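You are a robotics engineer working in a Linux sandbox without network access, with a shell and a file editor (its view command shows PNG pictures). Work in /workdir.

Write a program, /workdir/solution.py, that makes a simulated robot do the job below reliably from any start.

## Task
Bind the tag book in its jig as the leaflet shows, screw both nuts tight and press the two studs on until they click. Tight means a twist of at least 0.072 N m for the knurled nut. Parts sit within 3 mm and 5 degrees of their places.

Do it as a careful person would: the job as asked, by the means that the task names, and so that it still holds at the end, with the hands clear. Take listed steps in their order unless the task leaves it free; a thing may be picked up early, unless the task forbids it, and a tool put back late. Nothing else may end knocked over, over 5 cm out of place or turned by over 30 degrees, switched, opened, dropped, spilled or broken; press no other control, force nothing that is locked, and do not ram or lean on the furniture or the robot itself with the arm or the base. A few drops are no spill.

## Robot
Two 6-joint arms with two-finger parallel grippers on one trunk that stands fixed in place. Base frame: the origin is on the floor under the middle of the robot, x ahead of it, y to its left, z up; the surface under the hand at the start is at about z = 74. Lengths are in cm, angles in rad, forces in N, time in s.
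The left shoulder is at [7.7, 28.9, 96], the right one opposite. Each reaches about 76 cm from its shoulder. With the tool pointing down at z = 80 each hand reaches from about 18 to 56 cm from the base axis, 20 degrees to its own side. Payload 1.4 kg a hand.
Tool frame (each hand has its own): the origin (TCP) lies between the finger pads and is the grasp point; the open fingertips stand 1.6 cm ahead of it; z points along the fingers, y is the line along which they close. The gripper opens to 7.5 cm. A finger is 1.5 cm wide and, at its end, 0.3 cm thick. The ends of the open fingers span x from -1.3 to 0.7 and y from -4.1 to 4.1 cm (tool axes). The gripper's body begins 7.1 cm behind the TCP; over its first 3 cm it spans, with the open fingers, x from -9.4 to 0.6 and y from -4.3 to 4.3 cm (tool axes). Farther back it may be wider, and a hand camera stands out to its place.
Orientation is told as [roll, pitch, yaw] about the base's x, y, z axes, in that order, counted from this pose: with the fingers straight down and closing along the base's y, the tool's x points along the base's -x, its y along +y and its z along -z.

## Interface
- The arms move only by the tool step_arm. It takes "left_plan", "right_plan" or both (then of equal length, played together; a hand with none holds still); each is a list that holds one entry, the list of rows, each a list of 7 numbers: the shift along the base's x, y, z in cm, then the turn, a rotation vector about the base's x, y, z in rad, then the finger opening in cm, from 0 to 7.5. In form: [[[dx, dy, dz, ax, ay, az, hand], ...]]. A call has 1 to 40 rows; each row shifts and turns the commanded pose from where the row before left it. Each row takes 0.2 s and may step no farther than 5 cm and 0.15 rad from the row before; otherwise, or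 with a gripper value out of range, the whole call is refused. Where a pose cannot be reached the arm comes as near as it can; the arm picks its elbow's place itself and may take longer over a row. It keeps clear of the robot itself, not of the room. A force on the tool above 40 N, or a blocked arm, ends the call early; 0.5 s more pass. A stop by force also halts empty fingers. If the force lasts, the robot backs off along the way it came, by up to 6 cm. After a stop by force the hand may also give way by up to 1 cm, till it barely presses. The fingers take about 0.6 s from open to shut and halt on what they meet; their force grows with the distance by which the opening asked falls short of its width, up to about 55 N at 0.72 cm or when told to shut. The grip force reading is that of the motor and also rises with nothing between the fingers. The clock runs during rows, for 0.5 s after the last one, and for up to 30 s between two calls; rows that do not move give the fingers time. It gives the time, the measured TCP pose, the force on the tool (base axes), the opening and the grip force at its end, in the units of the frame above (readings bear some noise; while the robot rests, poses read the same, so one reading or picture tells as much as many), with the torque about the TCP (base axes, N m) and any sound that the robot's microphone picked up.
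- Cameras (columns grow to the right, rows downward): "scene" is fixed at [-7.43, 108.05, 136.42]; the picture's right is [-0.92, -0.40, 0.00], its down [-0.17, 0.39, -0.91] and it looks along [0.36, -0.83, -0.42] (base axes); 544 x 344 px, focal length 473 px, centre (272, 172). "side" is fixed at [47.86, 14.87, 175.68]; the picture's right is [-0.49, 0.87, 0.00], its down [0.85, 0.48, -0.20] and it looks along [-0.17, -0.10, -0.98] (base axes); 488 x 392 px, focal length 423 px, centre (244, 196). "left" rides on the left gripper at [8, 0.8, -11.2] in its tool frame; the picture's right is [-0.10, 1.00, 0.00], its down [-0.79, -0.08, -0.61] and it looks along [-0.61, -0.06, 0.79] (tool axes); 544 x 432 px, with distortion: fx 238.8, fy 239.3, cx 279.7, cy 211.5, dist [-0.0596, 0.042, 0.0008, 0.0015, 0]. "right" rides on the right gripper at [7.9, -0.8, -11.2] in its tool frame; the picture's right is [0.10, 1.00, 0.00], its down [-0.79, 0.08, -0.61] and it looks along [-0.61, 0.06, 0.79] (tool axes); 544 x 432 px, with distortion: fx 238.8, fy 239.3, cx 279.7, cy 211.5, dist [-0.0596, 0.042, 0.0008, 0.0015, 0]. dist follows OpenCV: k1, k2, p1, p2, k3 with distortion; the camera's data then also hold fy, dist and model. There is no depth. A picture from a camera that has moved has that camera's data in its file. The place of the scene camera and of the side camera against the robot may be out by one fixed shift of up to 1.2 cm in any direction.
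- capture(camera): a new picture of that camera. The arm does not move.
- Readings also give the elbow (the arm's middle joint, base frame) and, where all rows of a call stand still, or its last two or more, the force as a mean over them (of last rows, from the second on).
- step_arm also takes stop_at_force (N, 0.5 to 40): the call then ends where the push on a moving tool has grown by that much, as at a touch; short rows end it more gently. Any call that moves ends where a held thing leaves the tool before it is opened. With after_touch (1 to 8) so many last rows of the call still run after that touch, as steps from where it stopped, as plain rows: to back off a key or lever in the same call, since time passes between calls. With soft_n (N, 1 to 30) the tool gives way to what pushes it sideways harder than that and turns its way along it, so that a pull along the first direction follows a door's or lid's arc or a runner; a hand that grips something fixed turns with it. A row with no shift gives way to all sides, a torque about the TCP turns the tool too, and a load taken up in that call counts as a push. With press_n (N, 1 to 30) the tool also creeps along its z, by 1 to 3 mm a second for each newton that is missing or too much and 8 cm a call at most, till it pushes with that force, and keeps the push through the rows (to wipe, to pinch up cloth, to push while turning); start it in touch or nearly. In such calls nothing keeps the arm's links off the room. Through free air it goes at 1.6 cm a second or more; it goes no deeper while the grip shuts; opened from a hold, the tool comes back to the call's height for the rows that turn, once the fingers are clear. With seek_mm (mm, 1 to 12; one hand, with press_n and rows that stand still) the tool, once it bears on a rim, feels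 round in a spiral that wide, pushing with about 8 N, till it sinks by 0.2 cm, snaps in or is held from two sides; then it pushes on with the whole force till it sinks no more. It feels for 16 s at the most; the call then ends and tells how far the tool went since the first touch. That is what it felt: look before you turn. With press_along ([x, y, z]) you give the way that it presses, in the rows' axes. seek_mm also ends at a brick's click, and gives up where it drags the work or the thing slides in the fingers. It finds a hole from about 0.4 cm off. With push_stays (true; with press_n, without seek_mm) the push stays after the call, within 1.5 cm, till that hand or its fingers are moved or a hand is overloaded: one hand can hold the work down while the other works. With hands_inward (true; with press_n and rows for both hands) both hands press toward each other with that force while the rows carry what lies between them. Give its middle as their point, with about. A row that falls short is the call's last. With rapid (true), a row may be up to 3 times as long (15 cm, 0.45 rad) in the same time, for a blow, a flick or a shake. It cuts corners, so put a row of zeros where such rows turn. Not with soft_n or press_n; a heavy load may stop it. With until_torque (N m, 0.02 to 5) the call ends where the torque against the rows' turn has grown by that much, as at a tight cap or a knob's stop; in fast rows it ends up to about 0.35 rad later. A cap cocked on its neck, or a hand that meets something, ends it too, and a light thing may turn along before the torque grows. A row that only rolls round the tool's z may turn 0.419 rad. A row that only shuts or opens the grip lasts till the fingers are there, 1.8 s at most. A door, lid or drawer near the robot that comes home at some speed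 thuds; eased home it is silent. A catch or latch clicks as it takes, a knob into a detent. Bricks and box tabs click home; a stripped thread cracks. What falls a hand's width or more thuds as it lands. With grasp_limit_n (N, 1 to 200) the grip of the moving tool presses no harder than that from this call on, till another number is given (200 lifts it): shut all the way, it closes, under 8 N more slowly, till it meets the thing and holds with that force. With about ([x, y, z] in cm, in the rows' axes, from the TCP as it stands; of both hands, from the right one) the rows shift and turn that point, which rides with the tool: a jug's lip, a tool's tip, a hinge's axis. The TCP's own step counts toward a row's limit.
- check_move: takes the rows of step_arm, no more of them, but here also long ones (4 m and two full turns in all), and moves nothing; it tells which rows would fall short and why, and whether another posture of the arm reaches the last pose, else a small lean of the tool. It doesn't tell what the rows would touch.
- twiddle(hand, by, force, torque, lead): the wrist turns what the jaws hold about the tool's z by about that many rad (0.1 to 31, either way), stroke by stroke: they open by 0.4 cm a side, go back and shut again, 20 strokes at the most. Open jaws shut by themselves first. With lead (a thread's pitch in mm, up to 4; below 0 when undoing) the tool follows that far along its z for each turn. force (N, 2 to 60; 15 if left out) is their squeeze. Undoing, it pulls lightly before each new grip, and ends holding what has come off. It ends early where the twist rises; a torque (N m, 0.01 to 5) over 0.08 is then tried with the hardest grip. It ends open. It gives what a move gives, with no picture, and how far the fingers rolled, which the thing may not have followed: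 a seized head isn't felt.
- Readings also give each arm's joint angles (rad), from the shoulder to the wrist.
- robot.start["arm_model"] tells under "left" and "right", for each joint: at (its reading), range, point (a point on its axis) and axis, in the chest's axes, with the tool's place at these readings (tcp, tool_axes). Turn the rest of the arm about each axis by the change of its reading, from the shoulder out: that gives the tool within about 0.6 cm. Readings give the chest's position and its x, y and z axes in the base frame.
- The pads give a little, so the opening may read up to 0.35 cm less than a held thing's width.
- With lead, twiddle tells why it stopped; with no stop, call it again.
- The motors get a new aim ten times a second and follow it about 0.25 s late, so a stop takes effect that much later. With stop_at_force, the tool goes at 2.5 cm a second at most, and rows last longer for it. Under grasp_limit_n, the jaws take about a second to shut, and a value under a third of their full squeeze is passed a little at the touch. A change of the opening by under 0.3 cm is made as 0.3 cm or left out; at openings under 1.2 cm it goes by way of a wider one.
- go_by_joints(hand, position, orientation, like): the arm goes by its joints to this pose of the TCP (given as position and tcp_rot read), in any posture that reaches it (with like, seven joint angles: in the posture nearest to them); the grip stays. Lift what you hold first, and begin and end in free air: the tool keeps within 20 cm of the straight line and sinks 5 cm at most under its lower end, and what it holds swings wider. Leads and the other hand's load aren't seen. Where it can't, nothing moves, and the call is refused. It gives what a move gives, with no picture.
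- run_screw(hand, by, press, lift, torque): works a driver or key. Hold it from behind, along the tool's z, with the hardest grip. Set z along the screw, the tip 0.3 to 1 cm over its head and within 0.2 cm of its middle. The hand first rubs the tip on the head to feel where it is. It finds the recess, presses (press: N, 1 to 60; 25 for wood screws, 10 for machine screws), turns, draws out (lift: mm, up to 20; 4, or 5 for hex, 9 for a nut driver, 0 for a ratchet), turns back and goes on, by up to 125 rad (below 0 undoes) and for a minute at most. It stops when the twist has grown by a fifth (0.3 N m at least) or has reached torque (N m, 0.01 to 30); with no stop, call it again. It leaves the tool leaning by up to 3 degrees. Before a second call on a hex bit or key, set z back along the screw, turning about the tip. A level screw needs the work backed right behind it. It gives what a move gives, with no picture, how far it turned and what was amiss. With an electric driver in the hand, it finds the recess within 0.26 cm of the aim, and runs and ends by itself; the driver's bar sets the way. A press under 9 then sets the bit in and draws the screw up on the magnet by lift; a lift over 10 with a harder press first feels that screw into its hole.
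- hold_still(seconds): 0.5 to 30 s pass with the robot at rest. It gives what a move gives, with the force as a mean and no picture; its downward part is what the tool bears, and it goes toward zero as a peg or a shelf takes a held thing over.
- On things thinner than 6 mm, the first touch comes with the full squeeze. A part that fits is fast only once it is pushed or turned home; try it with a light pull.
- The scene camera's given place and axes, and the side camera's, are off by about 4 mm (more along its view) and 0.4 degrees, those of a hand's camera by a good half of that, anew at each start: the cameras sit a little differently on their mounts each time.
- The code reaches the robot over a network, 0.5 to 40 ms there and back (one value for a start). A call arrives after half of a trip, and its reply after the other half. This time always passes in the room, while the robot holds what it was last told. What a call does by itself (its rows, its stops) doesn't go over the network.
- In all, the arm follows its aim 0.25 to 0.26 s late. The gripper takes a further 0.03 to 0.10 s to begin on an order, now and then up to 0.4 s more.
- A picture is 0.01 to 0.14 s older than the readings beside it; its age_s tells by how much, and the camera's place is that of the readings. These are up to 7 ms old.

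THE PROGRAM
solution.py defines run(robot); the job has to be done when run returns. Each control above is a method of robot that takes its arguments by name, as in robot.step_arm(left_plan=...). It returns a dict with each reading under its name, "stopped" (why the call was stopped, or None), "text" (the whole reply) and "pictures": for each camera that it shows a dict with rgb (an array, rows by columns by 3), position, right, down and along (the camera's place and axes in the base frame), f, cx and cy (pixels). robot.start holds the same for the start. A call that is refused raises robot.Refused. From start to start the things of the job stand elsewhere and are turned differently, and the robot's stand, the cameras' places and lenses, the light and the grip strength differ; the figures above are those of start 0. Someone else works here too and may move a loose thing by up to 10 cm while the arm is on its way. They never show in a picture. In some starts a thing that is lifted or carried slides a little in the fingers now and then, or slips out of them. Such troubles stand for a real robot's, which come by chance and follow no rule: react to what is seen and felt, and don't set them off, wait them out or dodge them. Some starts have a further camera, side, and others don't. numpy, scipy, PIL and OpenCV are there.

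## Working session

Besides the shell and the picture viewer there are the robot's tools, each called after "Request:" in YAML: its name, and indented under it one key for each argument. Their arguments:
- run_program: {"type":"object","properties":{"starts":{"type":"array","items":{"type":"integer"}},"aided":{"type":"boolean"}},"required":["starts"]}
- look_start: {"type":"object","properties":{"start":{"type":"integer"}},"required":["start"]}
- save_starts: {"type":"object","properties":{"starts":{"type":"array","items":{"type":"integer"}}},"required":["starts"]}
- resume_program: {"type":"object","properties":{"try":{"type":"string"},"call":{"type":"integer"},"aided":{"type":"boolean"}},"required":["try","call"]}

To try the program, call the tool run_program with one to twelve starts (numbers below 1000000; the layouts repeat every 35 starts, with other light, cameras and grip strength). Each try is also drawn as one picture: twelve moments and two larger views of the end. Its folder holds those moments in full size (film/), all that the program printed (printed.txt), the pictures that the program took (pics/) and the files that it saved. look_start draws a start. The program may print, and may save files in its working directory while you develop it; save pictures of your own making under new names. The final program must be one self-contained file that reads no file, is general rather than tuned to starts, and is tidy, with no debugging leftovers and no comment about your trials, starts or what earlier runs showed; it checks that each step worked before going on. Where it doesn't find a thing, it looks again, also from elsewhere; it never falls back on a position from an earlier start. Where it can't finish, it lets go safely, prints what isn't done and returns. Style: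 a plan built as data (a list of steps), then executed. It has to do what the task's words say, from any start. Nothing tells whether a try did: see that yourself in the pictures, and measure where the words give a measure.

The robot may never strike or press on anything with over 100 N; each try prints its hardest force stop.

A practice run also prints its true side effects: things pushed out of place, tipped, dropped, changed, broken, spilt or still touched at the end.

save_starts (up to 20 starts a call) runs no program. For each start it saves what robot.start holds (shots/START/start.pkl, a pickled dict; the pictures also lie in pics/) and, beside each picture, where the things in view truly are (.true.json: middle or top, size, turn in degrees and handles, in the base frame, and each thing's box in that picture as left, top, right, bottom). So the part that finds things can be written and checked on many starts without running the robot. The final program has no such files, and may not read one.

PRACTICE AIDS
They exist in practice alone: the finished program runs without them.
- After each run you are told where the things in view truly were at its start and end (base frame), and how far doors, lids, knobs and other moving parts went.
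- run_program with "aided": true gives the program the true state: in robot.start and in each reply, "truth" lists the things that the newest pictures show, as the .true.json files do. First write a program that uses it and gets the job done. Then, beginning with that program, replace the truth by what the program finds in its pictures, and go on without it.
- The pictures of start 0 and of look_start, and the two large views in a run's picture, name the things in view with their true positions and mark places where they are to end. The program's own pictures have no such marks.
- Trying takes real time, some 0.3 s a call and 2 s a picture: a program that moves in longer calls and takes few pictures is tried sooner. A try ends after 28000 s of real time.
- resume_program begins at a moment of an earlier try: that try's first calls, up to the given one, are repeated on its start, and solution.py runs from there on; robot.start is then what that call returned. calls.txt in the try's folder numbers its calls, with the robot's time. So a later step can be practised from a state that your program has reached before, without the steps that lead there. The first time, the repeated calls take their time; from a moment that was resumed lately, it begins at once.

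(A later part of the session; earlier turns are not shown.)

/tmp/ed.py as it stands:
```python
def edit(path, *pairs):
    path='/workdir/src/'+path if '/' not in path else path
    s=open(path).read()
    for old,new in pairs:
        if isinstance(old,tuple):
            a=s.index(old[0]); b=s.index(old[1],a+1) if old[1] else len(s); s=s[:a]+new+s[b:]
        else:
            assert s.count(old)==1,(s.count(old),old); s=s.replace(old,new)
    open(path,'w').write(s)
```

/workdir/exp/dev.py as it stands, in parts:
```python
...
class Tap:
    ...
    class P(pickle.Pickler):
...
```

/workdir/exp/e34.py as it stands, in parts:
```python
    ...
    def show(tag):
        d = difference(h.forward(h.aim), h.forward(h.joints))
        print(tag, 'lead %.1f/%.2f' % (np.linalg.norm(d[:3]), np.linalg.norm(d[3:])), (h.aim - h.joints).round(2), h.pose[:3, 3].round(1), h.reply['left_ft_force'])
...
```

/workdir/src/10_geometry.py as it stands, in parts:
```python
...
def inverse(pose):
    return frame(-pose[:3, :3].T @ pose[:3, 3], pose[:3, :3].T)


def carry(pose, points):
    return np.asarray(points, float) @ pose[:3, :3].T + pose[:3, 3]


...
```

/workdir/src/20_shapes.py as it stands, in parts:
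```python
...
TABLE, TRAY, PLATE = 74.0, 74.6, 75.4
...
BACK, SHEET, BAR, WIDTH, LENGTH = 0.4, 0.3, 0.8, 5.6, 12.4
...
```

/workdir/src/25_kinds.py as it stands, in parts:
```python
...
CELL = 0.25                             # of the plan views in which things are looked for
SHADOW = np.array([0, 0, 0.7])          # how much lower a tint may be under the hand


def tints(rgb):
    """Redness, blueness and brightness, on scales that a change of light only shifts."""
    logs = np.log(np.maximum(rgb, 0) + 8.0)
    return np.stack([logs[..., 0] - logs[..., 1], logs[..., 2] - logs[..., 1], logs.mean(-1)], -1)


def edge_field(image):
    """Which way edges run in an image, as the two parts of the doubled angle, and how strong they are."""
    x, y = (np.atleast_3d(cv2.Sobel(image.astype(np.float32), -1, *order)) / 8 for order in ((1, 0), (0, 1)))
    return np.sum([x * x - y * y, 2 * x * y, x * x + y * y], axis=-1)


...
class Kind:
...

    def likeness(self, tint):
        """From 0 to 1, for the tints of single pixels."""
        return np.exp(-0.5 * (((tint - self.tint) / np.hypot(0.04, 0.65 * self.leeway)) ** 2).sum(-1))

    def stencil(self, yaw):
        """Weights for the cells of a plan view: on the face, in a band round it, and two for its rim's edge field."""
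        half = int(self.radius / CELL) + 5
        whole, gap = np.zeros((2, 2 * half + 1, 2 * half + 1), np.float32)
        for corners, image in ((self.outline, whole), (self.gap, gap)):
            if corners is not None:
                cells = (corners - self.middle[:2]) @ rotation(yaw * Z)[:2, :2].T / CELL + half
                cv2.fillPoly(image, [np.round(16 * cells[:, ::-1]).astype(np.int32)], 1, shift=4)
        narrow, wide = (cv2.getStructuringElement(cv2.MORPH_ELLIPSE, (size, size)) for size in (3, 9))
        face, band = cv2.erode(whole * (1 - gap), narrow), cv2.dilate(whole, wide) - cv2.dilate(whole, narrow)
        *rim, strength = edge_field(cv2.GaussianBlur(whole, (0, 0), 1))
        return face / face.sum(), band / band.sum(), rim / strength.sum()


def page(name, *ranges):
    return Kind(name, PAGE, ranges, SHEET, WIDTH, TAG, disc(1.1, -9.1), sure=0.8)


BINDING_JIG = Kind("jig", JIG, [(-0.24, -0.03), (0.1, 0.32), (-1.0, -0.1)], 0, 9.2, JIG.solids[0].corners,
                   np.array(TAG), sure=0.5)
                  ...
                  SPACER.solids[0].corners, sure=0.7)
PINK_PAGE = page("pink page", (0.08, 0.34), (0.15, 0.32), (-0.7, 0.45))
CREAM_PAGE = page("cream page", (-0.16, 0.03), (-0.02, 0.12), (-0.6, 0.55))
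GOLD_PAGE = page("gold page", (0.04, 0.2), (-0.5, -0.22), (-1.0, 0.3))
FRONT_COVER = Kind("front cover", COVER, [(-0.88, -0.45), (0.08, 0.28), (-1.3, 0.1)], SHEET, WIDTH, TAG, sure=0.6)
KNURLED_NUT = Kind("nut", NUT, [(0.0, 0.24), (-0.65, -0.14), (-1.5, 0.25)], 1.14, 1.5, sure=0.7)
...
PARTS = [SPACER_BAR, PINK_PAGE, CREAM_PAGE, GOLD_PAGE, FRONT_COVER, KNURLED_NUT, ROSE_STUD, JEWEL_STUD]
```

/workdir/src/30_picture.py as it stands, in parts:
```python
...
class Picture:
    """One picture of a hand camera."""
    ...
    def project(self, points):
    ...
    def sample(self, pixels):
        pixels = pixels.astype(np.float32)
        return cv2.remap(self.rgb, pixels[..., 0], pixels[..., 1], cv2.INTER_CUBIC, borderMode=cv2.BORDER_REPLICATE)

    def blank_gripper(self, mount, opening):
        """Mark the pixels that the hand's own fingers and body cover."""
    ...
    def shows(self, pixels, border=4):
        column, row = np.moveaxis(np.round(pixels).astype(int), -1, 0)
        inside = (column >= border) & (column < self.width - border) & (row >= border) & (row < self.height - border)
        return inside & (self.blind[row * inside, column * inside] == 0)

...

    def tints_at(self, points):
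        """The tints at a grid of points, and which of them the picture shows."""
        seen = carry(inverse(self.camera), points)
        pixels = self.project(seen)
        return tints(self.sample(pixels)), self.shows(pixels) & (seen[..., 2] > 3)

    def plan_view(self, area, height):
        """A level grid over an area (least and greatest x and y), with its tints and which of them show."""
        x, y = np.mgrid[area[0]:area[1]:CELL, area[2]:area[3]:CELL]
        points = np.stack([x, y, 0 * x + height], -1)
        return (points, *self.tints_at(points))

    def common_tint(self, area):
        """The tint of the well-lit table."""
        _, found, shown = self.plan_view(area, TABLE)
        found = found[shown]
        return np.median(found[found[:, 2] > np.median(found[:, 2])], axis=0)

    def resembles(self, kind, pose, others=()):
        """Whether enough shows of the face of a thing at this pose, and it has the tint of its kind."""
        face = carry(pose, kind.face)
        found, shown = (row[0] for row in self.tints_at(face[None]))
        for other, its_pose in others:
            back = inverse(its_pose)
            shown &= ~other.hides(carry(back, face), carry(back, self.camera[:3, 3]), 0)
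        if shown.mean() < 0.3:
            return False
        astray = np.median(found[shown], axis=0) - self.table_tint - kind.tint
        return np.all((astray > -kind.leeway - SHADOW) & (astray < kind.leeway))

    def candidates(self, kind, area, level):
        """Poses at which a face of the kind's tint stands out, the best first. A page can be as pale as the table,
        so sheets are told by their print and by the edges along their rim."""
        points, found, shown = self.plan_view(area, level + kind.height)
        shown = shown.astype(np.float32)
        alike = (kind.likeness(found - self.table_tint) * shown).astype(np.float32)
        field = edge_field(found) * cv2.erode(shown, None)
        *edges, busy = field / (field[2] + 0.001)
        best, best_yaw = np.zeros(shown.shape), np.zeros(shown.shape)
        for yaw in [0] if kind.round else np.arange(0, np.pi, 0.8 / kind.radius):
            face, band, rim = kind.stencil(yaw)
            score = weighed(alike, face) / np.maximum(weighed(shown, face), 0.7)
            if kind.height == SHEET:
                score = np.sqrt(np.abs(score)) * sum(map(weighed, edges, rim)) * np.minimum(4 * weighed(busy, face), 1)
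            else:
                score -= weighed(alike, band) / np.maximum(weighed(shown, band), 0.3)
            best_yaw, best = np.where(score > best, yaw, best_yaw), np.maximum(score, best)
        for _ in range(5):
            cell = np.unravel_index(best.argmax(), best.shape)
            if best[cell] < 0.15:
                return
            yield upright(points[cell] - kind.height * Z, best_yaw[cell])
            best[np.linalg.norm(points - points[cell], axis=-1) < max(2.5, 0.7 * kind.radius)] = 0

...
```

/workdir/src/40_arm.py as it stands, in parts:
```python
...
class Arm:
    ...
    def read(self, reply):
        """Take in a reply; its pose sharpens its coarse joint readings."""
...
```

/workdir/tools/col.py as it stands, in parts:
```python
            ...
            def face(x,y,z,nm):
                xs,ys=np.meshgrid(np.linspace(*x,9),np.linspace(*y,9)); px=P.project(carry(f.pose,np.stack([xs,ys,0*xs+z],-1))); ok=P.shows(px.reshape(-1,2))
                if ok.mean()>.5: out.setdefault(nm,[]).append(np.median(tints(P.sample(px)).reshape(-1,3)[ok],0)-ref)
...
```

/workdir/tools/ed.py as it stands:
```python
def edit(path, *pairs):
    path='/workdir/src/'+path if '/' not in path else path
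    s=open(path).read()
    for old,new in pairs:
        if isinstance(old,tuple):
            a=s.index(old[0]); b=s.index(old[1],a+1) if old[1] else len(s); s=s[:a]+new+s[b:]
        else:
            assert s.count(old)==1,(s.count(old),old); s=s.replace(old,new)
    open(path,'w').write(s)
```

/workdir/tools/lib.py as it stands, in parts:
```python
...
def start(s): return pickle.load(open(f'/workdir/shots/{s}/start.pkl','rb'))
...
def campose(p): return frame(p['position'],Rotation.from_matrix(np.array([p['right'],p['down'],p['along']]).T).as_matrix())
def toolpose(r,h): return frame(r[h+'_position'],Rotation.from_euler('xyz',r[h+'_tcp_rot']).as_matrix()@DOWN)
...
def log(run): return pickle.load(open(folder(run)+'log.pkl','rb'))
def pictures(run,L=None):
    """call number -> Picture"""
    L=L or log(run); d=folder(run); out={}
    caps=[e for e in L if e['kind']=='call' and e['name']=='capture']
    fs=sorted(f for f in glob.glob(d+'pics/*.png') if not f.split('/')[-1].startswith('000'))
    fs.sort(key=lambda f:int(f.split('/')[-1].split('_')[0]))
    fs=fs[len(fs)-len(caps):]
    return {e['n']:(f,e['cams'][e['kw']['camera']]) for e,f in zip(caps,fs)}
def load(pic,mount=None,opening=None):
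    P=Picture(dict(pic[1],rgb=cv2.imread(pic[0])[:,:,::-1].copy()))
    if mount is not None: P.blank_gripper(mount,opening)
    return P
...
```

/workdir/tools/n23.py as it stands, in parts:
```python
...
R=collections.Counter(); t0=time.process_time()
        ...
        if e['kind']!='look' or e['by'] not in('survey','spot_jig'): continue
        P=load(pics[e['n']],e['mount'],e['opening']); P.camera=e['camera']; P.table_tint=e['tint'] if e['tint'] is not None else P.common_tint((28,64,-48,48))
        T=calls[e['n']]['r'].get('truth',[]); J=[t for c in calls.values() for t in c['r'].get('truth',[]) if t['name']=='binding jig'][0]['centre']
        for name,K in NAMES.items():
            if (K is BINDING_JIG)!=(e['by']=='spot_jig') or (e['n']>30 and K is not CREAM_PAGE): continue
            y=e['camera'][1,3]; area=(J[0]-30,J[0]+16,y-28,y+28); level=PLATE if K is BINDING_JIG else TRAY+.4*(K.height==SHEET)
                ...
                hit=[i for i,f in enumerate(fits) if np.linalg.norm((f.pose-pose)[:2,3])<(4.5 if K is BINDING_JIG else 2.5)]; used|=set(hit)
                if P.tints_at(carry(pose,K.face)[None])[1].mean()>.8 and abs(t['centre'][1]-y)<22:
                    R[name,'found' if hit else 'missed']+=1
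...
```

View /workdir/v/a.png

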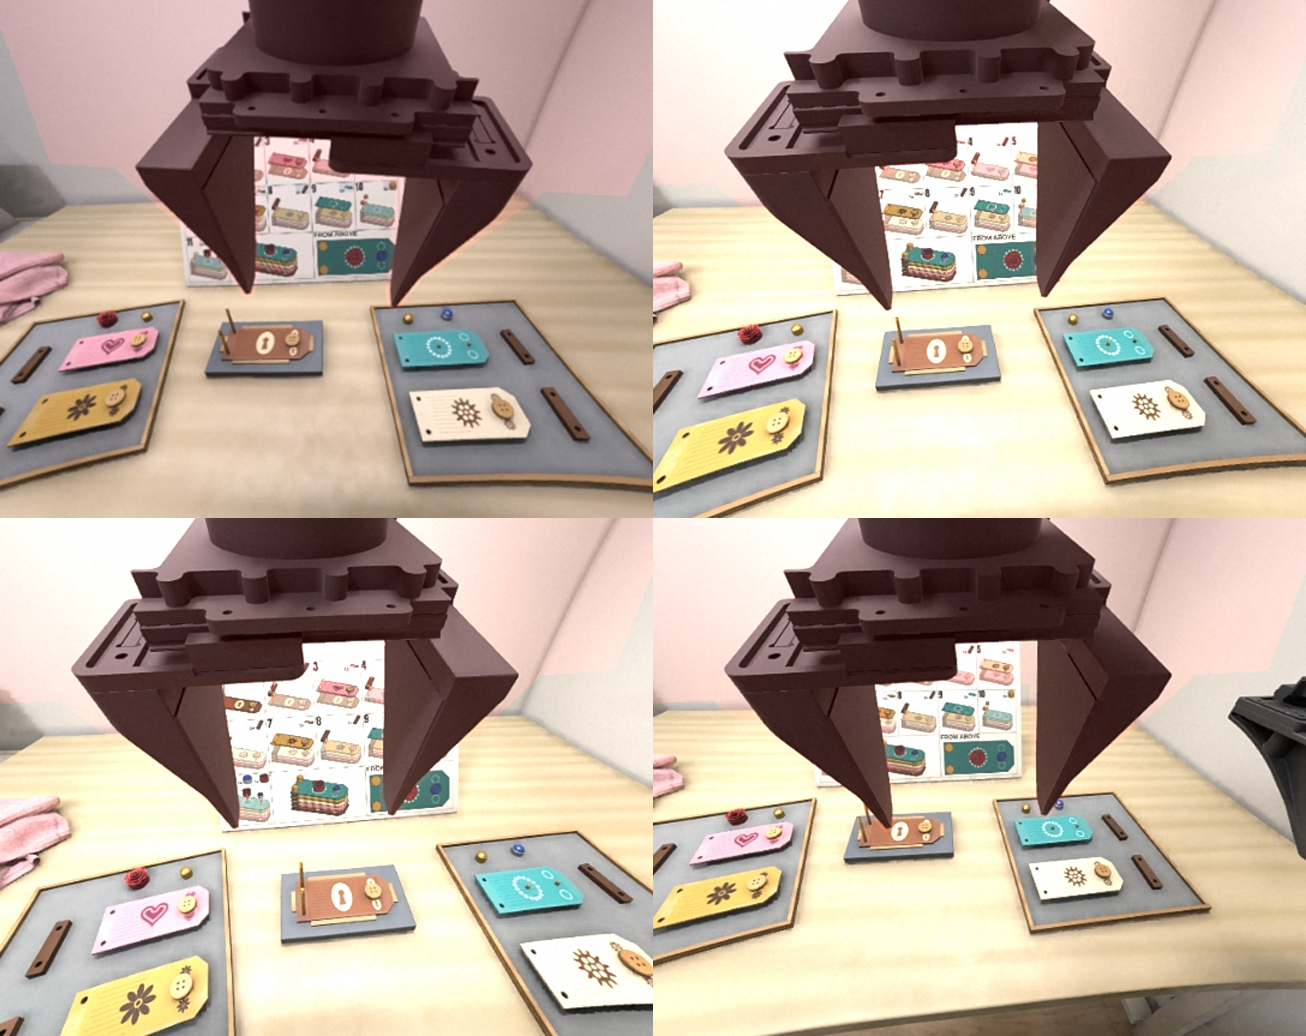

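```bash
cd /workdir/tools && ls ../shots | wc -l && cat > q2.py <<'E'
from lib import *
np.set_printoptions(precision=2)
rows=[]
for s in sorted(os.listdir('../shots'),key=int):
    st=start(s)
    for side in('left','right'):
        d=st['pictures'][side]; P=Picture(d,campose(d)); P.blank_gripper(inverse(toolpose(st,side))@campose(d),7.5)
        pts,t,sh=P.plan_view((28,64,-48,48),TABLE); rgb=P.sample(P.project(carry(inverse(P.camera),pts)))[sh]; t=t[sh]
        up=t[:,2]>np.median(t[:,2])
        rows.append((np.median(t[up,2]),s,side,np.median(rgb[up],0).round(),np.median(t[up],0),(rgb[up].max(1)>250).mean().round(2)))
rows.sort(key=lambda r:r[0])
for r in rows[:6]+rows[-14:]: print(*r[1:])
print(len(rows))
E
python3 q2.py
```

```text
35
12 left [174. 158. 126.] [ 0.08 -0.22  5.07] 0.0
15 left [186. 158. 122.] [ 0.15 -0.25  5.08] 0.0
3 left [187. 163. 128.] [ 0.13 -0.23  5.11] 0.0
12 right [188. 166. 134.] [ 0.1  -0.24  5.12] 0.0
2 right [194. 164. 135.] [ 0.13 -0.24  5.12] 0.0
15 right [185. 167. 135.] [ 0.1  -0.21  5.13] 0.0
13 left [209. 194. 167.] [ 0.07 -0.15  5.28] 0.0
34 right [213. 197. 163.] [ 0.07 -0.19  5.29] 0.01
29 left [212. 199. 163.] [ 0.06 -0.19  5.29] 0.0
25 right [221. 197. 159.] [ 0.11 -0.2   5.29] 0.08
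34 left [218. 197. 171.] [ 0.07 -0.17  5.3 ] 0.03
32 left [215. 202. 174.] [ 0.04 -0.16  5.32] 0.01
7 right [224. 207. 170.] [ 0.07 -0.19  5.33] 0.04
20 left [226. 206. 169.] [ 0.09 -0.19  5.33] 0.0
26 right [234. 219. 180.] [ 0.06 -0.19  5.38] 0.34
11 right [239. 222. 191.] [ 0.07 -0.14  5.41] 0.14
6 right [245. 227. 185.] [ 0.07 -0.2   5.42] 0.26
25 left [253. 225. 181.] [ 0.11 -0.21  5.42] 0.64
28 right [254. 238. 188.] [ 0.06 -0.23  5.45] 0.87
20 right [254. 234. 197.] [ 0.07 -0.18  5.45] 0.64
70
```

```bash
cd /workdir/tools && cp -r ../src ../old/src037 && cat > q3.py <<'E'
from lib import *
np.set_printoptions(precision=2)
WOOD=np.array([0.1,-0.19])
def new_tint(P,area):
    pts,t,sh=P.plan_view(area,TABLE); t=t[sh]; 
    lg=t[:,2:]+(np.c_[t[:,0],0*t[:,0],t[:,1]]-t[:,:2].sum(1,keepdims=True)/3)
    lit=t[:,2]>np.median(t[:,2])
    wood=(np.abs(t[:,:2]-WOOD)<0.13).all(1)&(lg.max(1)<np.log(258))
    w=t[wood]; hue=np.median(w[w[:,2]>np.median(w[:,2]),:2],0)
    return np.r_[hue,np.median(lg[lit,2])+(hue[0]-2*hue[1])/3],wood.sum(),len(t)
for run in sys.argv[1:]:
    L=log(run); pics=pictures(run,L); seen=set()
    for e in L:
        if e['kind']=='look' and e['by']=='spot_jig' and e['n']<30 and (e['side'] not in seen or run.endswith('190')):
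            seen.add(e['side']); P=load(pics[e['n']],e['mount'],e['opening']); P.camera=e['camera']; a=P.common_tint((28,64,-48,48)); b=new_tint(P,(28,64,-48,48))
            P.rgb=np.clip((P.rgb+8)*np.exp(5.7-b[0][2])-8,0,255); c=new_tint(P,(28,64,-48,48))
            print(run,e['side'],a,b[0]-a,b[1:],c[0]-[*b[0][:2],5.7],c[1])
E
python3 q3.py $(ls ../runs | grep -E '^03[57]' | sed 's/_start/:/')
```

```text
035:142 right [ 0.07 -0.17  5.18] [-0.    0.    0.01] (np.int64(24317), 41549) [ 0.03 -0.01  0.02] 3756
035:142 left [ 0.03 -0.14  5.16] [-0.  0. -0.] (np.int64(25143), 42290) [ 0.01 -0.05  0.01] 5818
035:143 right [ 0.05 -0.19  5.45] [ 0.01 -0.01  0.02] (np.int64(15440), 41727) [ 0.02  0.02 -0.01] 4681
035:143 left [ 0.07 -0.19  5.39] [-0.01  0.01 -0.  ] (np.int64(24485), 42068) [ 0.03 -0.    0.01] 4972
035:145 right [ 0.11 -0.23  5.2 ] [-0.  0.  0.] (np.int64(29641), 41425) [-0.1   0.16 -0.14] 6824
035:145 left [ 0.12 -0.24  5.05] [-0. -0.  0.] (np.int64(30972), 42412) [-0.09  0.17 -0.14] 11826
035:148 right [ 0.12 -0.28  5.12] [-0.    0.    0.01] (np.int64(31067), 42042) [-0.09  0.17 -0.14] 12417
035:148 left [ 0.14 -0.26  5.26] [-0.   -0.    0.01] (np.int64(31973), 42516) [-0.09  0.18 -0.15] 10706
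035:152 right [ 0.15 -0.26  5.28] [ 0.   -0.01  0.03] (np.int64(28093), 41478) [-0.09  0.17 -0.14] 10776
035:152 left [ 0.09 -0.21  5.27] [-0.01 -0.    0.  ] (np.int64(26656), 42025) [-0.04  0.12 -0.09] 5201
035:158 right [ 0.13 -0.2   5.35] [-0. -0.  0.] (np.int64(21735), 42294) [ 0.01  0.01 -0.01] 2592
035:158 left [ 0.12 -0.2   5.23] [-0.01  0.    0.  ] (np.int64(23363), 42202) [-0.01  0.03 -0.02] 2443
035:161 right [ 0.1  -0.2   4.96] [-0.    0.    0.02] (np.int64(28090), 42571) [0.01 0.   0.  ] 3028
035:161 left [ 0.12 -0.2   5.15] [-0.    0.    0.01] (np.int64(27362), 43224) [ 0.01  0.01 -0.  ] 3040
035:162 right [ 0.12 -0.19  5.27] [-0.    0.    0.02] (np.int64(24704), 41239) [-0.    0.02 -0.02] 2581
035:162 left [ 0.08 -0.17  5.13] [-0.   -0.    0.01] (np.int64(22961), 42555) [ 0.  0. -0.] 3266
035:163 right [ 0.1  -0.17  5.22] [-0.  0. -0.] (np.int64(27399), 41781) [0.02 0.01 0.  ] 2265
035:163 left [ 0.06 -0.15  5.32] [-0.    0.    0.01] (np.int64(27484), 42880) [ 0.01 -0.04  0.02] 8089
035:168 right [ 0.11 -0.2   5.04] [-0.    0.    0.01] (np.int64(27369), 42270) [ 0.    0.01 -0.01] 2598
035:168 left [ 0.09 -0.18  5.08] [-0.    0.    0.01] (np.int64(25107), 42902) [ 0.01 -0.02  0.01] 3369
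035:169 right [ 0.12 -0.21  5.28] [-0.    0.    0.01] (np.int64(25053), 41603) [-0.01  0.03 -0.03] 4774
035:169 left [ 0.14 -0.19  5.2 ] [-0.    0.01 -0.01] (np.int64(25486), 42175) [-0.    0.02 -0.02] 2775
035:171 right [ 0.06 -0.16  5.26] [-0.    0.    0.02] (np.int64(24156), 42731) [ 0.01 -0.02  0.01] 2990
035:171 left [ 0.   -0.15  5.22] [-0.  0. -0.] (np.int64(24216), 41381) [ 0.01 -0.04  0.  ] 6175
037:179 right [ 0.05 -0.13  5.31] [-0.   -0.    0.02] (np.int64(24095), 42235) [ 0.02 -0.03 -0.  ] 3923
037:179 left [ 0.08 -0.17  5.39] [ 0.   -0.01  0.01] (np.int64(20286), 42172) [ 0.01 -0.02  0.02] 7093
037:182 right [ 0.03 -0.18  5.14] [-0.  0.  0.] (np.int64(24939), 42754) [ 0.   -0.01  0.01] 3610
037:182 left [ 0.09 -0.21  5.16] [-0.    0.01 -0.  ] (np.int64(25970), 43253) [-0.03  0.07 -0.05] 3173
037:189 right [ 0.16 -0.25  5.18] [-0.    0.    0.01] (np.int64(30825), 41493) [-0.09  0.16 -0.14] 10818
037:189 left [ 0.11 -0.25  5.09] [-0.  0.  0.] (np.int64(32389), 42440) [-0.09  0.17 -0.14] 12971
037:190 right [ 0.11 -0.14  5.33] [-0.  0. -0.] (np.int64(24275), 43059) [ 0.01 -0.01  0.01] 2777
037:190 left [ 0.   -0.13  5.52] [ 0.11 -0.07  0.08] (np.int64(7333), 41722) [-0.01  0.02 -0.02] 2755
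037:190 left [ 0.   -0.11  5.53] [ 0.09 -0.06  0.07] (np.int64(2633), 34644) [-0.01  0.01 -0.02] 1859
037:190 left [ 0.   -0.15  5.52] [ 0.1  -0.05  0.07] (np.int64(12598), 47664) [ 0. -0.  0.] 3808
037:190 left [ 0.   -0.1   5.53] [ 0.09 -0.07  0.08] (np.int64(2129), 31129) [-0.01  0.01 -0.02] 1599
037:190 left [ 0.   -0.12  5.53] [ 0.1  -0.08  0.09] (np.int64(8097), 44788) [-0.01  0.02 -0.02] 2898
037:195 right [ 0.04 -0.14  5.44] [ 0.   -0.01  0.02] (np.int64(17841), 41967) [ 0.01 -0.03  0.01] 5000
037:195 left [ 0.08 -0.18  5.24] [-0.  0. -0.] (np.int64(26209), 42364) [ 0.01 -0.02  0.01] 3836
037:201 right [ 0.07 -0.18  5.27] [-0.    0.    0.01] (np.int64(27418), 42200) [ 0.01 -0.01  0.01] 2979
037:201 left [ 0.07 -0.17  5.24] [-0. -0.  0.] (np.int64(25854), 42364) [ 0.01 -0.04  0.03] 3930
037:204 right [ 0.09 -0.21  5.43] [ 0.02 -0.01  0.02] (np.int64(12988), 41607) [-0.07  0.14 -0.12] 5626
037:204 left [ 0.05 -0.2   5.35] [-0.01  0.   -0.  ] (np.int64(26892), 42003) [ 0.01  0.02 -0.01] 4325
037:205 right [ 0.07 -0.22  5.45] [ 0.06 -0.03  0.04] (np.int64(15204), 41251) [-0.09  0.18 -0.15] 7911
037:205 left [ 0.1  -0.22  5.38] [-0. -0. -0.] (np.int64(30465), 42906) [-0.05  0.15 -0.12] 8734
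037:208 right [ 0.11 -0.18  5.11] [-0.    0.    0.01] (np.int64(21902), 41777) [ 0.01 -0.01  0.  ] 2603
037:208 left [ 0.13 -0.2   5.23] [-0.  0. -0.] (np.int64(23883), 42686) [-0.01  0.05 -0.03] 3146
037:209 right [ 0.11 -0.24  5.26] [-0.   -0.    0.02] (np.int64(32723), 42548) [-0.09  0.17 -0.14] 9932
037:209 left [ 0.13 -0.27  5.27] [-0.    0.    0.01] (np.int64(31919), 42173) [-0.09  0.18 -0.15] 11103
```

```bash
cd /workdir/tools && sed -i 's/WOOD=np.array(\[0.1,-0.19\])/WOOD=np.array([0.09,-0.225])/; s/WOOD)<0.13)/WOOD)<[0.14,0.11])/' q3.py && python3 q3.py $(ls ../runs | grep -E '^03[57]' | sed 's/_start/:/') | cut -c1-110 | awk '{print}' | sed 's/np.int64//' | head -60 | awk 'NR%2==0 || /190|145|189|209/'
```

```text
035:142 left [ 0.03 -0.14  5.16] [-0.  0. -0.] ((22761), 42290) [ 0.01 -0.05  0.01] 5305
035:143 left [ 0.07 -0.19  5.39] [-0.01  0.01 -0.01] ((23431), 42068) [ 0.05 -0.04  0.04] 3864
035:145 right [ 0.11 -0.23  5.2 ] [-0.  0.  0.] ((24804), 41425) [-0.01  0.02 -0.01] 2052
035:145 left [ 0.12 -0.24  5.05] [-0.   -0.    0.01] ((21444), 42412) [-0.    0.03 -0.02] 2336
035:148 left [ 0.14 -0.26  5.26] [-0.    0.    0.01] ((22359), 42516) [-0.01  0.04 -0.03] 2257
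035:152 left [ 0.09 -0.21  5.27] [-0.01  0.    0.  ] ((24094), 42025) [ 0.03 -0.02  0.03] 2524
035:158 left [ 0.12 -0.2   5.23] [-0.01  0.   -0.  ] ((22618), 42202) [ 0.01 -0.01  0.01] 1662
035:161 left [ 0.12 -0.2   5.15] [ 0.   -0.    0.01] ((25116), 43224) [ 0.01 -0.    0.01] 2463
035:162 left [ 0.08 -0.17  5.13] [-0.   -0.    0.01] ((22022), 42555) [ 0.01 -0.    0.  ] 2701
035:163 left [ 0.06 -0.15  5.32] [-0.   -0.    0.01] ((26076), 42880) [ 0.01 -0.04  0.02] 7622
035:168 left [ 0.09 -0.18  5.08] [-0.    0.    0.01] ((24445), 42902) [ 0.02 -0.02  0.02] 2876
035:169 left [ 0.14 -0.19  5.2 ] [-0.    0.01 -0.01] ((24642), 42175) [ 0.01 -0.02  0.02] 1937
035:171 left [ 0.   -0.15  5.22] [-0.  0. -0.] ((23740), 41381) [ 0.01 -0.04  0.01] 5783
037:179 left [ 0.08 -0.17  5.39] [ 0.   -0.01  0.01] ((19314), 42172) [ 0.01 -0.03  0.02] 6136
037:182 left [ 0.09 -0.21  5.16] [-0.    0.01 -0.  ] ((24813), 43253) [ 0.    0.01 -0.  ] 2207
037:189 right [ 0.16 -0.25  5.18] [-0.    0.    0.01] ((21267), 41493) [-0.03  0.04 -0.04] 1900
037:189 left [ 0.11 -0.25  5.09] [-0.    0.01 -0.  ] ((22018), 42440) [-0.03  0.08 -0.06] 2471
037:190 right [ 0.11 -0.14  5.33] [-0. -0.  0.] ((21728), 43059) [ 0.01 -0.02  0.01] 2096
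037:190 left [ 0.   -0.13  5.52] [ 0.11 -0.07  0.08] ((6669), 41722) [ 0.    0.01 -0.  ] 2168
037:190 left [ 0.   -0.11  5.53] [ 0.1  -0.07  0.08] ((2100), 34644) [-0.  0. -0.] 1422
037:190 left [ 0.   -0.15  5.52] [ 0.1  -0.05  0.07] ((11910), 47664) [ 0.01 -0.01  0.01] 3224
037:190 left [ 0.   -0.1   5.53] [ 0.1  -0.08  0.09] ((1733), 31129) [-0.    0.01 -0.01] 1235
037:190 left [ 0.   -0.12  5.53] [ 0.1  -0.08  0.09] ((7478), 44788) [ 0.    0.01 -0.  ] 2335
037:195 left [ 0.08 -0.18  5.24] [-0.  0. -0.] ((25551), 42364) [ 0.02 -0.03  0.03] 3170
037:201 left [ 0.07 -0.17  5.24] [-0. -0.  0.] ((25233), 42364) [ 0.01 -0.05  0.03] 3428
037:204 left [ 0.05 -0.2   5.35] [-0.01  0.   -0.  ] ((25985), 42003) [ 0.03 -0.03  0.03] 3388
037:205 left [ 0.1  -0.22  5.38] [-0.01  0.   -0.01] ((23403), 42906) [0.05 0.01 0.01] 2043
037:208 left [ 0.13 -0.2   5.23] [-0.  0. -0.] ((22940), 42686) [ 0.02 -0.01  0.02] 2135
037:209 right [ 0.11 -0.24  5.26] [-0.01  0.    0.02] ((23464), 42548) [-0.02  0.04 -0.03] 1910
037:209 left [ 0.13 -0.27  5.27] [-0.01  0.01  0.  ] ((25266), 42173) [-0.07  0.14 -0.11] 2990
```

```bash
cd /workdir/tools && python3 - <<'E'
from ed import edit
edit('30_picture.py',
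 (('    def tints_at(self, points):','    def resembles('),'''    def colours_at(self, points):
        """The colours at a grid of points, and which of them the picture shows."""
        seen = carry(inverse(self.camera), points)
        pixels = self.project(seen)
        return self.sample(pixels), self.shows(pixels) & (seen[..., 2] > 3)

    def plan_view(self, area, height):
        """A level grid over an area (least and greatest x and y), with its colours and which of them show."""
        x, y = np.mgrid[area[0]:area[1]:CELL, area[2]:area[3]:CELL]
        points = np.stack([x, y, 0 * x + height], -1)
        return (points, *self.colours_at(points))

    def common_tint(self, area):
        """The tint of the well-lit table. Its hue comes from pixels that are not burnt out, and its brightness
        from the blue, which burns out last."""
        _, colours, shown = self.plan_view(area, TABLE)
        colours, found = colours[shown], tints(colours[shown])
        wood = found[np.all(np.abs(found[:, :2] - WOOD) < WOOD_LEEWAY, axis=1) & (colours.max(1) < 250)]
        red, blue = np.median(wood[wood[:, 2] > np.median(wood[:, 2]), :2], axis=0) if len(wood) > 100 else WOOD
        lit = colours[found[:, 2] > np.median(found[:, 2])]
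        return np.array([red, blue, np.log(np.median(lit[:, 2]) + 8) + (red - 2 * blue) / 3])

'''),
 ('found, shown = (row[0] for row in self.tints_at(face[None]))','colours, shown = (row[0] for row in self.colours_at(face[None]))'),
 ('astray = np.median(found[shown], axis=0)','astray = np.median(tints(colours[shown]), axis=0)'),
 ('''        points, found, shown = self.plan_view(area, level + kind.height)
        shown = shown.astype(np.float32)
''','''        points, colours, shown = self.plan_view(area, level + kind.height)
        found, shown = tints(colours), shown.astype(np.float32)
'''))
edit('25_kinds.py',('''under the hand
''','''under the hand
WOOD, WOOD_LEEWAY = (0.09, -0.225), (0.14, 0.11)        # the redness and blueness that the table can have
'''))
E
sed -i 's/P.tints_at(/P.colours_at(/' n23.py
cat > q4.py <<'E'
from lib import *
import collections
np.set_printoptions(precision=2)
# tints of well fitted things, at several exposures
KS={k.name:k for k in PARTS+[BINDING_JIG]}; R=collections.defaultdict(list)
for run in sys.argv[1:]:
    L=log(run); pics=pictures(run,L); looks={e['n']:e for e in L if e['kind']=='look'}; calls={e['n']:e for e in L if e['kind']=='call'}; base={}
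    for e in looks.values():
        if e['by']=='spot_jig' and e['side'] not in base:
            P=load(pics[e['n']],e['mount'],e['opening']); P.camera=e['camera']; t=P.common_tint((28,64,-48,48)); raw=P.rgb; base[e['side']]={0:(1,t)}
            for lev in (5.55,5.68):
                g=np.exp(max(lev-t[2],0)); P.rgb=np.clip((raw+8)*g-8,0,255); base[e['side']][lev]=(g,P.common_tint((28,64,-48,48)))
    done=set()
    for e in L:
        if e['kind']=='fit' and 'what' in e and e['backed']>(.85 if KS[e['what']].sure>.6 else .55) and (e['n'],e['what'],tuple(e['pose'][:3,3].round())) not in done:
            done.add((e['n'],e['what'],tuple(e['pose'][:3,3].round()))); K=KS[e['what']]; pose=e['camera']@e['pose']; mid=carry(pose,K.middle)
            if not any(K.name.split()[0].replace('front','teal') in t['name'] and np.linalg.norm(mid[:2]-t['centre'][:2])<(3 if K is not BINDING_JIG else 5) for t in calls[e['n']]['r'].get('truth',[])): continue
            P=load(pics[e['n']],e['mount'],e['opening']); P.camera=e['camera']; c,sh=(r[0] for r in P.colours_at(carry(pose,K.face)[None]))
            if sh.mean()<.3: continue
            for lev,(g,t) in base[looks[e['n']]['side']].items(): R[K.name,lev].append(np.median(tints(np.clip((c[sh]+8)*g-8,0,255)),0)-t)
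pickle.dump(dict(R),open('q4.pkl','wb'))
for (name,lev),v in sorted(R.items()):
    K=KS[name]; v=np.array(v); a=v-K.tint; ok=np.all((a>-K.leeway-SHADOW)&(a<K.leeway),1)
    print(name.ljust(12),lev,len(v),'fail %.2f'%(1-ok.mean()),*[np.percentile(v[:,i],[0,2,50,98,100]) for i in range(3)],'' if lev else np.c_[K.tint-K.leeway,K.tint+K.leeway].round(2).tolist())
E
python3 q4.py $(ls ../runs | grep -E '^03[457]' | sed 's/_start/:/')
```

```text
cream page   0 244 fail 0.07 [-0.15 -0.11 -0.03 -0.01  0.02] [0.01 0.02 0.05 0.15 0.17] [-0.37 -0.31 -0.08  0.19  0.27] [[-0.16, 0.03], [-0.02, 0.12], [-0.6, 0.55]]
cream page   5.55 244 fail 0.26 [-0.16 -0.14 -0.07 -0.02 -0.  ] [-0.04  0.04  0.07  0.22  0.28] [-0.37 -0.31 -0.09  0.02  0.1 ] 
cream page   5.68 244 fail 0.50 [-0.15 -0.14 -0.11 -0.03 -0.01] [-0.09  0.01  0.12  0.23  0.26] [-0.36 -0.31 -0.14 -0.05  0.03] 
front cover  0 203 fail 0.00 [-0.77 -0.74 -0.64 -0.59 -0.56] [0.15 0.17 0.18 0.2  0.2 ] [-0.8  -0.72 -0.41 -0.17 -0.16] [[-0.88, -0.45], [0.08, 0.28], [-1.3, 0.1]]
front cover  5.55 203 fail 0.00 [-0.79 -0.74 -0.65 -0.59 -0.55] [0.1  0.11 0.2  0.22 0.23] [-0.81 -0.73 -0.42 -0.19 -0.11] 
front cover  5.68 203 fail 0.03 [-0.79 -0.74 -0.64 -0.49 -0.41] [0.03 0.05 0.19 0.23 0.26] [-0.79 -0.73 -0.41 -0.18 -0.1 ] 
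gold page    0 87 fail 0.01 [0.02 0.09 0.11 0.14 0.16] [-0.43 -0.43 -0.35 -0.3  -0.28] [-0.51 -0.49 -0.25 -0.11 -0.09] [[0.04, 0.2], [-0.5, -0.22], [-1.0, 0.3]]
gold page    5.55 87 fail 0.44 [-0.13 -0.1   0.06  0.12  0.15] [-0.49 -0.4  -0.32 -0.26 -0.26] [-0.54 -0.5  -0.29 -0.19 -0.18] 
gold page    5.68 87 fail 0.84 [-0.15 -0.14 -0.06  0.1   0.17] [-0.56 -0.44 -0.31 -0.19 -0.15] [-0.52 -0.5  -0.32 -0.23 -0.2 ] 
jewel stud   0 107 fail 0.00 [-0.3  -0.3  -0.25 -0.2  -0.14] [0.48 0.52 0.59 0.68 0.69] [-1.17 -1.11 -0.64 -0.38 -0.31] [[-0.45, -0.05], [0.35, 0.85], [-1.8, -0.05]]
jewel stud   5.55 107 fail 0.00 [-0.32 -0.3  -0.26 -0.18 -0.15] [0.42 0.49 0.6  0.69 0.73] [-1.17 -1.12 -0.66 -0.4  -0.29] 
jewel stud   5.68 107 fail 0.01 [-0.31 -0.31 -0.26 -0.14 -0.11] [0.31 0.44 0.59 0.7  0.75] [-1.15 -1.08 -0.65 -0.37 -0.23] 
jig          0 150 fail 0.01 [-0.12 -0.12 -0.1  -0.06  0.02] [0.15 0.17 0.19 0.21 0.23] [-0.49 -0.48 -0.39 -0.32 -0.32] [[-0.24, -0.03], [0.1, 0.32], [-1.0, -0.1]]
jig          5.55 150 fail 0.00 [-0.13 -0.13 -0.11 -0.07 -0.03] [0.1  0.13 0.21 0.24 0.24] [-0.5  -0.49 -0.41 -0.3  -0.28] 
jig          5.68 150 fail 0.03 [-0.15 -0.14 -0.12 -0.04 -0.01] [0.03 0.06 0.21 0.25 0.25] [-0.5  -0.49 -0.4  -0.24 -0.23] 
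nut          0 200 fail 0.00 [0.04 0.07 0.12 0.19 0.22] [-0.52 -0.51 -0.35 -0.22 -0.16] [-1.04 -0.92 -0.47 -0.22 -0.15] [[0.0, 0.24], [-0.65, -0.14], [-1.5, 0.25]]
nut          5.55 200 fail 0.01 [-0.05  0.02  0.11  0.17  0.21] [-0.59 -0.5  -0.34 -0.2  -0.14] [-1.06 -0.92 -0.49 -0.25 -0.24] 
nut          5.68 200 fail 0.18 [-0.13 -0.11  0.09  0.19  0.25] [-0.66 -0.56 -0.34 -0.16 -0.12] [-1.05 -0.9  -0.49 -0.29 -0.25] 
pink page    0 129 fail 0.00 [0.08 0.12 0.24 0.29 0.29] [0.2  0.22 0.24 0.25 0.27] [-0.41 -0.31 -0.02  0.14  0.19] [[0.08, 0.34], [0.15, 0.32], [-0.7, 0.45]]
pink page    5.55 129 fail 0.57 [-0.11 -0.11  0.05  0.28  0.28] [0.17 0.18 0.25 0.28 0.29] [-0.43 -0.32 -0.09  0.    0.03] 
pink page    5.68 129 fail 0.87 [-0.15 -0.14 -0.06  0.23  0.27] [0.11 0.16 0.22 0.29 0.3 ] [-0.44 -0.34 -0.14 -0.07  0.  ] 
rose stud    0 124 fail 0.00 [0.64 0.65 0.72 0.79 0.82] [0.11 0.11 0.18 0.2  0.22] [-2.22 -2.2  -1.06 -0.8  -0.72] [[0.45, 0.98], [0.04, 0.34], [-2.1, -0.5]]
rose stud    5.55 124 fail 0.01 [0.63 0.65 0.71 0.79 0.8 ] [0.02 0.11 0.2  0.22 0.23] [-2.23 -2.2  -1.08 -0.79 -0.74] 
rose stud    5.68 124 fail 0.02 [0.63 0.64 0.71 0.79 0.8 ] [-0.05  0.04  0.19  0.23  0.24] [-2.23 -2.2  -1.07 -0.75 -0.68] 
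spacer bar   0 529 fail 0.00 [0.02 0.05 0.16 0.22 0.24] [-0.1  -0.09 -0.    0.13  0.15] [-1.48 -1.35 -0.84 -0.54 -0.39] [[-0.02, 0.34], [-0.17, 0.26], [-2.1, -0.3]]
spacer bar   5.55 529 fail 0.00 [0.01 0.04 0.15 0.21 0.24] [-0.16 -0.08  0.02  0.14  0.17] [-1.51 -1.36 -0.85 -0.56 -0.41] 
spacer bar   5.68 529 fail 0.01 [0.01 0.03 0.15 0.23 0.29] [-0.22 -0.14  0.01  0.14  0.17] [-1.48 -1.36 -0.85 -0.55 -0.41] 
```

```bash
cd /workdir/tools && python3 - <<'E'
from ed import edit
edit('25_kinds.py',
 (('    def likeness(self, tint):','    def stencil'),'''    def astray(self, colours, table_tint):
        """How far the tints of pixels lie from this kind's. Burnt-out red hides some of the redness, and burnt-out
        green adds to the blueness."""
        astray, burnt = tints(colours) - table_tint - self.tint, colours > BURNT
        astray[..., 0] += np.clip(-astray[..., 0], 0, 0.25) * (burnt[..., 0] & ~burnt[..., 1])
        astray[..., 1] -= np.clip(astray[..., 1], 0, 0.18) * burnt[..., 1]
        return astray

    def likeness(self, colours, table_tint):
        """From 0 to 1, for each pixel."""
        return np.exp(-0.5 * ((self.astray(colours, table_tint) / np.hypot(0.04, 0.65 * self.leeway)) ** 2).sum(-1))

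'''),
 ('WOOD, WOOD_LEEWAY =','BURNT = 248                             # a colour above this may be brighter than it shows\nWOOD, WOOD_LEEWAY ='),
 ('page("gold page", (0.04, 0.2), (-0.5, -0.22)','page("gold page", (-0.16, 0.22), (-0.6, -0.18)'),
 ('(-0.16, 0.03), (-0.02, 0.12)','(-0.18, 0.05), (-0.08, 0.13)'),
 ('(0.08, 0.34), (0.15, 0.32)','(0.08, 0.36), (0.14, 0.34)'),
 ('[(-0.88, -0.45), (0.08, 0.28)','[(-0.88, -0.4), (0.04, 0.3)'),
 ('[(-0.24, -0.03), (0.1, 0.32)','[(-0.24, 0.01), (0.07, 0.32)'))
edit('30_picture.py',
 ('colours.max(1) < 250','colours.max(1) < BURNT'),
 ('astray = np.median(tints(colours[shown]), axis=0) - self.table_tint - kind.tint','astray = np.median(kind.astray(colours[shown], self.table_tint), axis=0)'),
 ('''        found, shown = tints(colours), shown.astype(np.float32)
        alike = (kind.likeness(found - self.table_tint) * shown).astype(np.float32)
        field = edge_field(found)''','''        shown = shown.astype(np.float32)
        alike = (kind.likeness(colours, self.table_tint) * shown).astype(np.float32)
        field = edge_field(tints(colours))'''))
s=open('q4.py').read()
s=s.replace("R[K.name,lev].append(np.median(tints(np.clip((c[sh]+8)*g-8,0,255)),0)-t)","""
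                cc=np.clip((c[sh]+8)*g-8,0,255); R[K.name,lev].append(np.median(K.astray(cc,t),0)+K.tint)
                for O in (PINK_PAGE,CREAM_PAGE,GOLD_PAGE,FRONT_COVER):
                    a=np.median(O.astray(cc,t),0)
                    if O is not K and K.height==SHEET and np.all((a>-O.leeway-SHADOW)&(a<O.leeway)): C[K.name,O.name,lev]+=1""").replace("KS={","C=collections.Counter(); KS={")+"print(C)\n"
open('q4.py','w').write(s)
E
python3 q4.py $(ls ../runs | grep -E '^03[457]' | sed 's/_start/:/')
```

```text
cream page   0 244 fail 0.00 [-0.15 -0.11 -0.04 -0.01  0.02] [0.01 0.02 0.04 0.06 0.07] [-0.37 -0.31 -0.08  0.19  0.27] [[-0.18, 0.05], [-0.08, 0.13], [-0.6, 0.55]]
cream page   5.55 244 fail 0.00 [-0.16 -0.14 -0.06 -0.02  0.  ] [-0.04  0.03  0.03  0.07  0.1 ] [-0.37 -0.31 -0.09  0.01  0.13] 
cream page   5.68 244 fail 0.00 [-0.15 -0.14 -0.11 -0.03 -0.01] [-0.09  0.    0.03  0.05  0.07] [-0.36 -0.31 -0.14 -0.04  0.03] 
front cover  0 203 fail 0.00 [-0.77 -0.74 -0.64 -0.59 -0.57] [0.15 0.17 0.18 0.2  0.2 ] [-0.8  -0.72 -0.41 -0.17 -0.16] [[-0.88, -0.4], [0.04, 0.3], [-1.3, 0.1]]
front cover  5.55 203 fail 0.00 [-0.79 -0.74 -0.65 -0.58 -0.54] [0.06 0.08 0.2  0.21 0.22] [-0.81 -0.73 -0.42 -0.18 -0.08] 
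front cover  5.68 203 fail 0.01 [-0.79 -0.74 -0.64 -0.49 -0.41] [0.03 0.04 0.17 0.22 0.23] [-0.79 -0.73 -0.41 -0.17 -0.1 ] 
gold page    0 87 fail 0.00 [0.03 0.09 0.11 0.14 0.16] [-0.43 -0.42 -0.35 -0.29 -0.28] [-0.51 -0.49 -0.25 -0.11 -0.09] [[-0.16, 0.22], [-0.6, -0.18], [-1.0, 0.3]]
gold page    5.55 87 fail 0.00 [-0.13 -0.07  0.06  0.12  0.15] [-0.5  -0.4  -0.34 -0.28 -0.28] [-0.54 -0.5  -0.29 -0.19 -0.18] 
gold page    5.68 87 fail 0.00 [-0.15 -0.15  0.03  0.1   0.17] [-0.56 -0.44 -0.39 -0.3  -0.29] [-0.51 -0.5  -0.32 -0.23 -0.2 ] 
jewel stud   0 107 fail 0.00 [-0.3  -0.3  -0.25 -0.2  -0.15] [0.48 0.52 0.59 0.68 0.69] [-1.18 -1.11 -0.64 -0.38 -0.31] [[-0.45, -0.05], [0.35, 0.85], [-1.8, -0.05]]
jewel stud   5.55 107 fail 0.00 [-0.32 -0.3  -0.26 -0.17 -0.13] [0.38 0.49 0.6  0.69 0.73] [-1.17 -1.12 -0.66 -0.4  -0.26] 
jewel stud   5.68 107 fail 0.01 [-0.31 -0.31 -0.26 -0.14 -0.11] [0.31 0.43 0.59 0.69 0.75] [-1.15 -1.08 -0.65 -0.36 -0.23] 
jig          0 150 fail 0.01 [-0.12 -0.12 -0.11 -0.06  0.02] [0.15 0.17 0.19 0.21 0.23] [-0.49 -0.48 -0.39 -0.32 -0.32] [[-0.24, 0.01], [0.07, 0.32], [-1.0, -0.1]]
jig          5.55 150 fail 0.01 [-0.13 -0.13 -0.11 -0.07 -0.03] [0.07 0.12 0.21 0.24 0.24] [-0.5  -0.49 -0.4  -0.28 -0.26] 
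jig          5.68 150 fail 0.03 [-0.16 -0.14 -0.12 -0.04 -0.01] [0.03 0.06 0.21 0.24 0.25] [-0.49 -0.49 -0.4  -0.24 -0.22] 
nut          0 200 fail 0.00 [0.06 0.07 0.12 0.19 0.21] [-0.52 -0.5  -0.36 -0.22 -0.16] [-1.05 -0.92 -0.47 -0.22 -0.15] [[0.0, 0.24], [-0.65, -0.14], [-1.5, 0.25]]
nut          5.55 200 fail 0.00 [0.06 0.07 0.12 0.17 0.23] [-0.62 -0.5  -0.36 -0.21 -0.17] [-1.06 -0.92 -0.49 -0.25 -0.24] 
nut          5.68 200 fail 0.07 [-0.13 -0.11  0.12  0.19  0.25] [-0.66 -0.57 -0.37 -0.23 -0.18] [-1.05 -0.9  -0.49 -0.29 -0.24] 
pink page    0 129 fail 0.00 [0.14 0.16 0.24 0.29 0.29] [0.2  0.22 0.24 0.25 0.27] [-0.41 -0.31 -0.02  0.14  0.19] [[0.08, 0.36], [0.14, 0.34], [-0.7, 0.45]]
pink page    5.55 129 fail 0.08 [-0.11 -0.11  0.22  0.28  0.28] [0.16 0.17 0.26 0.28 0.29] [-0.43 -0.32 -0.09  0.01  0.04] 
pink page    5.68 129 fail 0.50 [-0.15 -0.14  0.15  0.23  0.27] [0.11 0.15 0.22 0.29 0.29] [-0.44 -0.34 -0.14 -0.06  0.01] 
rose stud    0 124 fail 0.00 [0.64 0.65 0.72 0.79 0.82] [0.11 0.11 0.18 0.2  0.23] [-2.22 -2.2  -1.06 -0.8  -0.72] [[0.45, 0.98], [0.04, 0.34], [-2.1, -0.5]]
rose stud    5.55 124 fail 0.01 [0.64 0.65 0.71 0.79 0.8 ] [-0.01  0.1   0.2   0.23  0.24] [-2.23 -2.2  -1.08 -0.79 -0.73] 
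rose stud    5.68 124 fail 0.02 [0.63 0.64 0.71 0.79 0.8 ] [-0.05  0.04  0.19  0.24  0.25] [-2.23 -2.2  -1.07 -0.75 -0.68] 
spacer bar   0 529 fail 0.00 [0.02 0.05 0.16 0.22 0.24] [-0.1  -0.09 -0.    0.13  0.15] [-1.48 -1.35 -0.84 -0.54 -0.39] [[-0.02, 0.34], [-0.17, 0.26], [-2.1, -0.3]]
spacer bar   5.55 529 fail 0.00 [0.01 0.04 0.15 0.22 0.26] [-0.19 -0.08  0.02  0.14  0.17] [-1.51 -1.36 -0.85 -0.56 -0.41] 
spacer bar   5.68 529 fail 0.01 [0.01 0.03 0.15 0.23 0.29] [-0.23 -0.15  0.01  0.14  0.16] [-1.48 -1.36 -0.84 -0.55 -0.42] 
Counter({('pink page', 'cream page', 5.68): 64, ('pink page', 'cream page', 5.55): 10})
```

```bash
cd /workdir/tools && python3 - <<'E'
s=open('n23.py').read()
s=s.replace("P.table_tint=e['tint'] if e['tint'] is not None else P.common_tint((28,64,-48,48))","\n        if e['by']=='spot_jig' and e['n']<40: TT[e['side']]=P.common_tint((28,64,-48,48))\n        P.table_tint=TT[e['side']]").replace("R=collections","TT={}; R=collections").replace("(e['n']>30 and K is not CREAM_PAGE)","e['n']>60")
open('n23.py','w').write(s)
E
(python3 n23.py 037:190 037:205 037:204 037:195 037:179 035:143 > /tmp/a.txt &  python3 n23.py 035:145 035:171 035:161 037:189 037:209 037:182 035:142 > /tmp/b.txt; wait); cut -c1-700 /tmp/a.txt /tmp/b.txt
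```

```text
037:190 18 false binding jig [ 38.8 -10.4  78.6] 2 0.51
037:190 20 false binding jig [ 32.  -13.6  77.3] 90 0.53
037:190 20 false binding jig [ 41.7 -13.1  76.1] 94 0.51
037:190 24 false binding jig [ 43.9 -14.3  74.4] 93 0.54
037:190 26 false binding jig [ 51.2 -11.3  74.8] 0 0.51
037:190 34 false binding jig [ 32.2 -14.9  75.5] 94 0.51
037:190 34 false binding jig [ 52.8 -12.6  75.5] -85 0.51
037:190 52 missed pink page [51.6, 29.5, 76.0] []
037:205 26 false knurled nut [36.7 22.4 74.5] 0 0.77
037:195 12 false red rose stud [71.5 -5.2 74.6] 0 0.66
037:195 12 false blue jewel stud [72.7 -9.5 74.7] 0 0.56
037:195 24 false spacer bar [70.5 11.9 74.7] 67 0.72
037:179 4 false binding jig [50.6 20.5 75.5] 90 0.54
037:179 4 false binding jig [ 43.8 -17.1  75.5] 83 0.53
037:179 4 false binding jig [ 53.1 -17.9  75.1] 76 0.53
037:179 14 false knurled nut [ 47.2 -24.9  74.6] 0 0.75
[(('binding jig', 'false'), 10), (('binding jig', 'found'), 19), (('blue jewel stud', 'false'), 1), (('blue jewel stud', 'found'), 12), (('cream page', 'found'), 10), (('gold page', 'found'), 14), (('knurled nut', 'false'), 2), (('knurled nut', 'found'), 28), (('pink page', 'found'), 14), (('pink page', 'missed'), 1), (('red rose stud', 'false'), 1), (('red rose stud', 'found'), 14), (('spacer bar', 'false'), 1), (('spacer bar', 'found'), 47), (('teal front cover', 'found'), 12)] 133.139378629
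035:161 14 missed knurled nut [48.6, -17.7, 75.3] []
035:161 26 false knurled nut [33.  28.1 74.5] 0 0.72
037:189 10 false knurled nut [ 41.9 -25.3  74.6] 0 0.71
037:209 4 false binding jig [42.6 -7.8 75.7] 83 0.54
037:209 4 false binding jig [29.8 -6.3 76.2] 83 0.52
037:209 14 false red rose stud [ 63.6 -11.5  74.6] 0 0.75
037:209 18 false binding jig [30.  -9.3 74.8] 92 0.5
037:182 10 false knurled nut [ 68.2 -17.1  74.6] 0 0.74
037:182 12 false spacer bar [67.7 -9.1 74.6] 77 0.75
035:142 16 false binding jig [ 45.1 -25.1  77.3] 169 0.52
[(('binding jig', 'false'), 4), (('binding jig', 'found'), 14), (('blue jewel stud', 'found'), 14), (('cream page', 'found'), 8), (('gold page', 'found'), 10), (('knurled nut', 'false'), 3), (('knurled nut', 'found'), 27), (('knurled nut', 'missed'), 1), (('pink page', 'found'), 14), (('red rose stud', 'false'), 1), (('red rose stud', 'found'), 14), (('spacer bar', 'false'), 1), (('spacer bar', 'found'), 43), (('teal front cover', 'found'), 14)] 115.847947281
```

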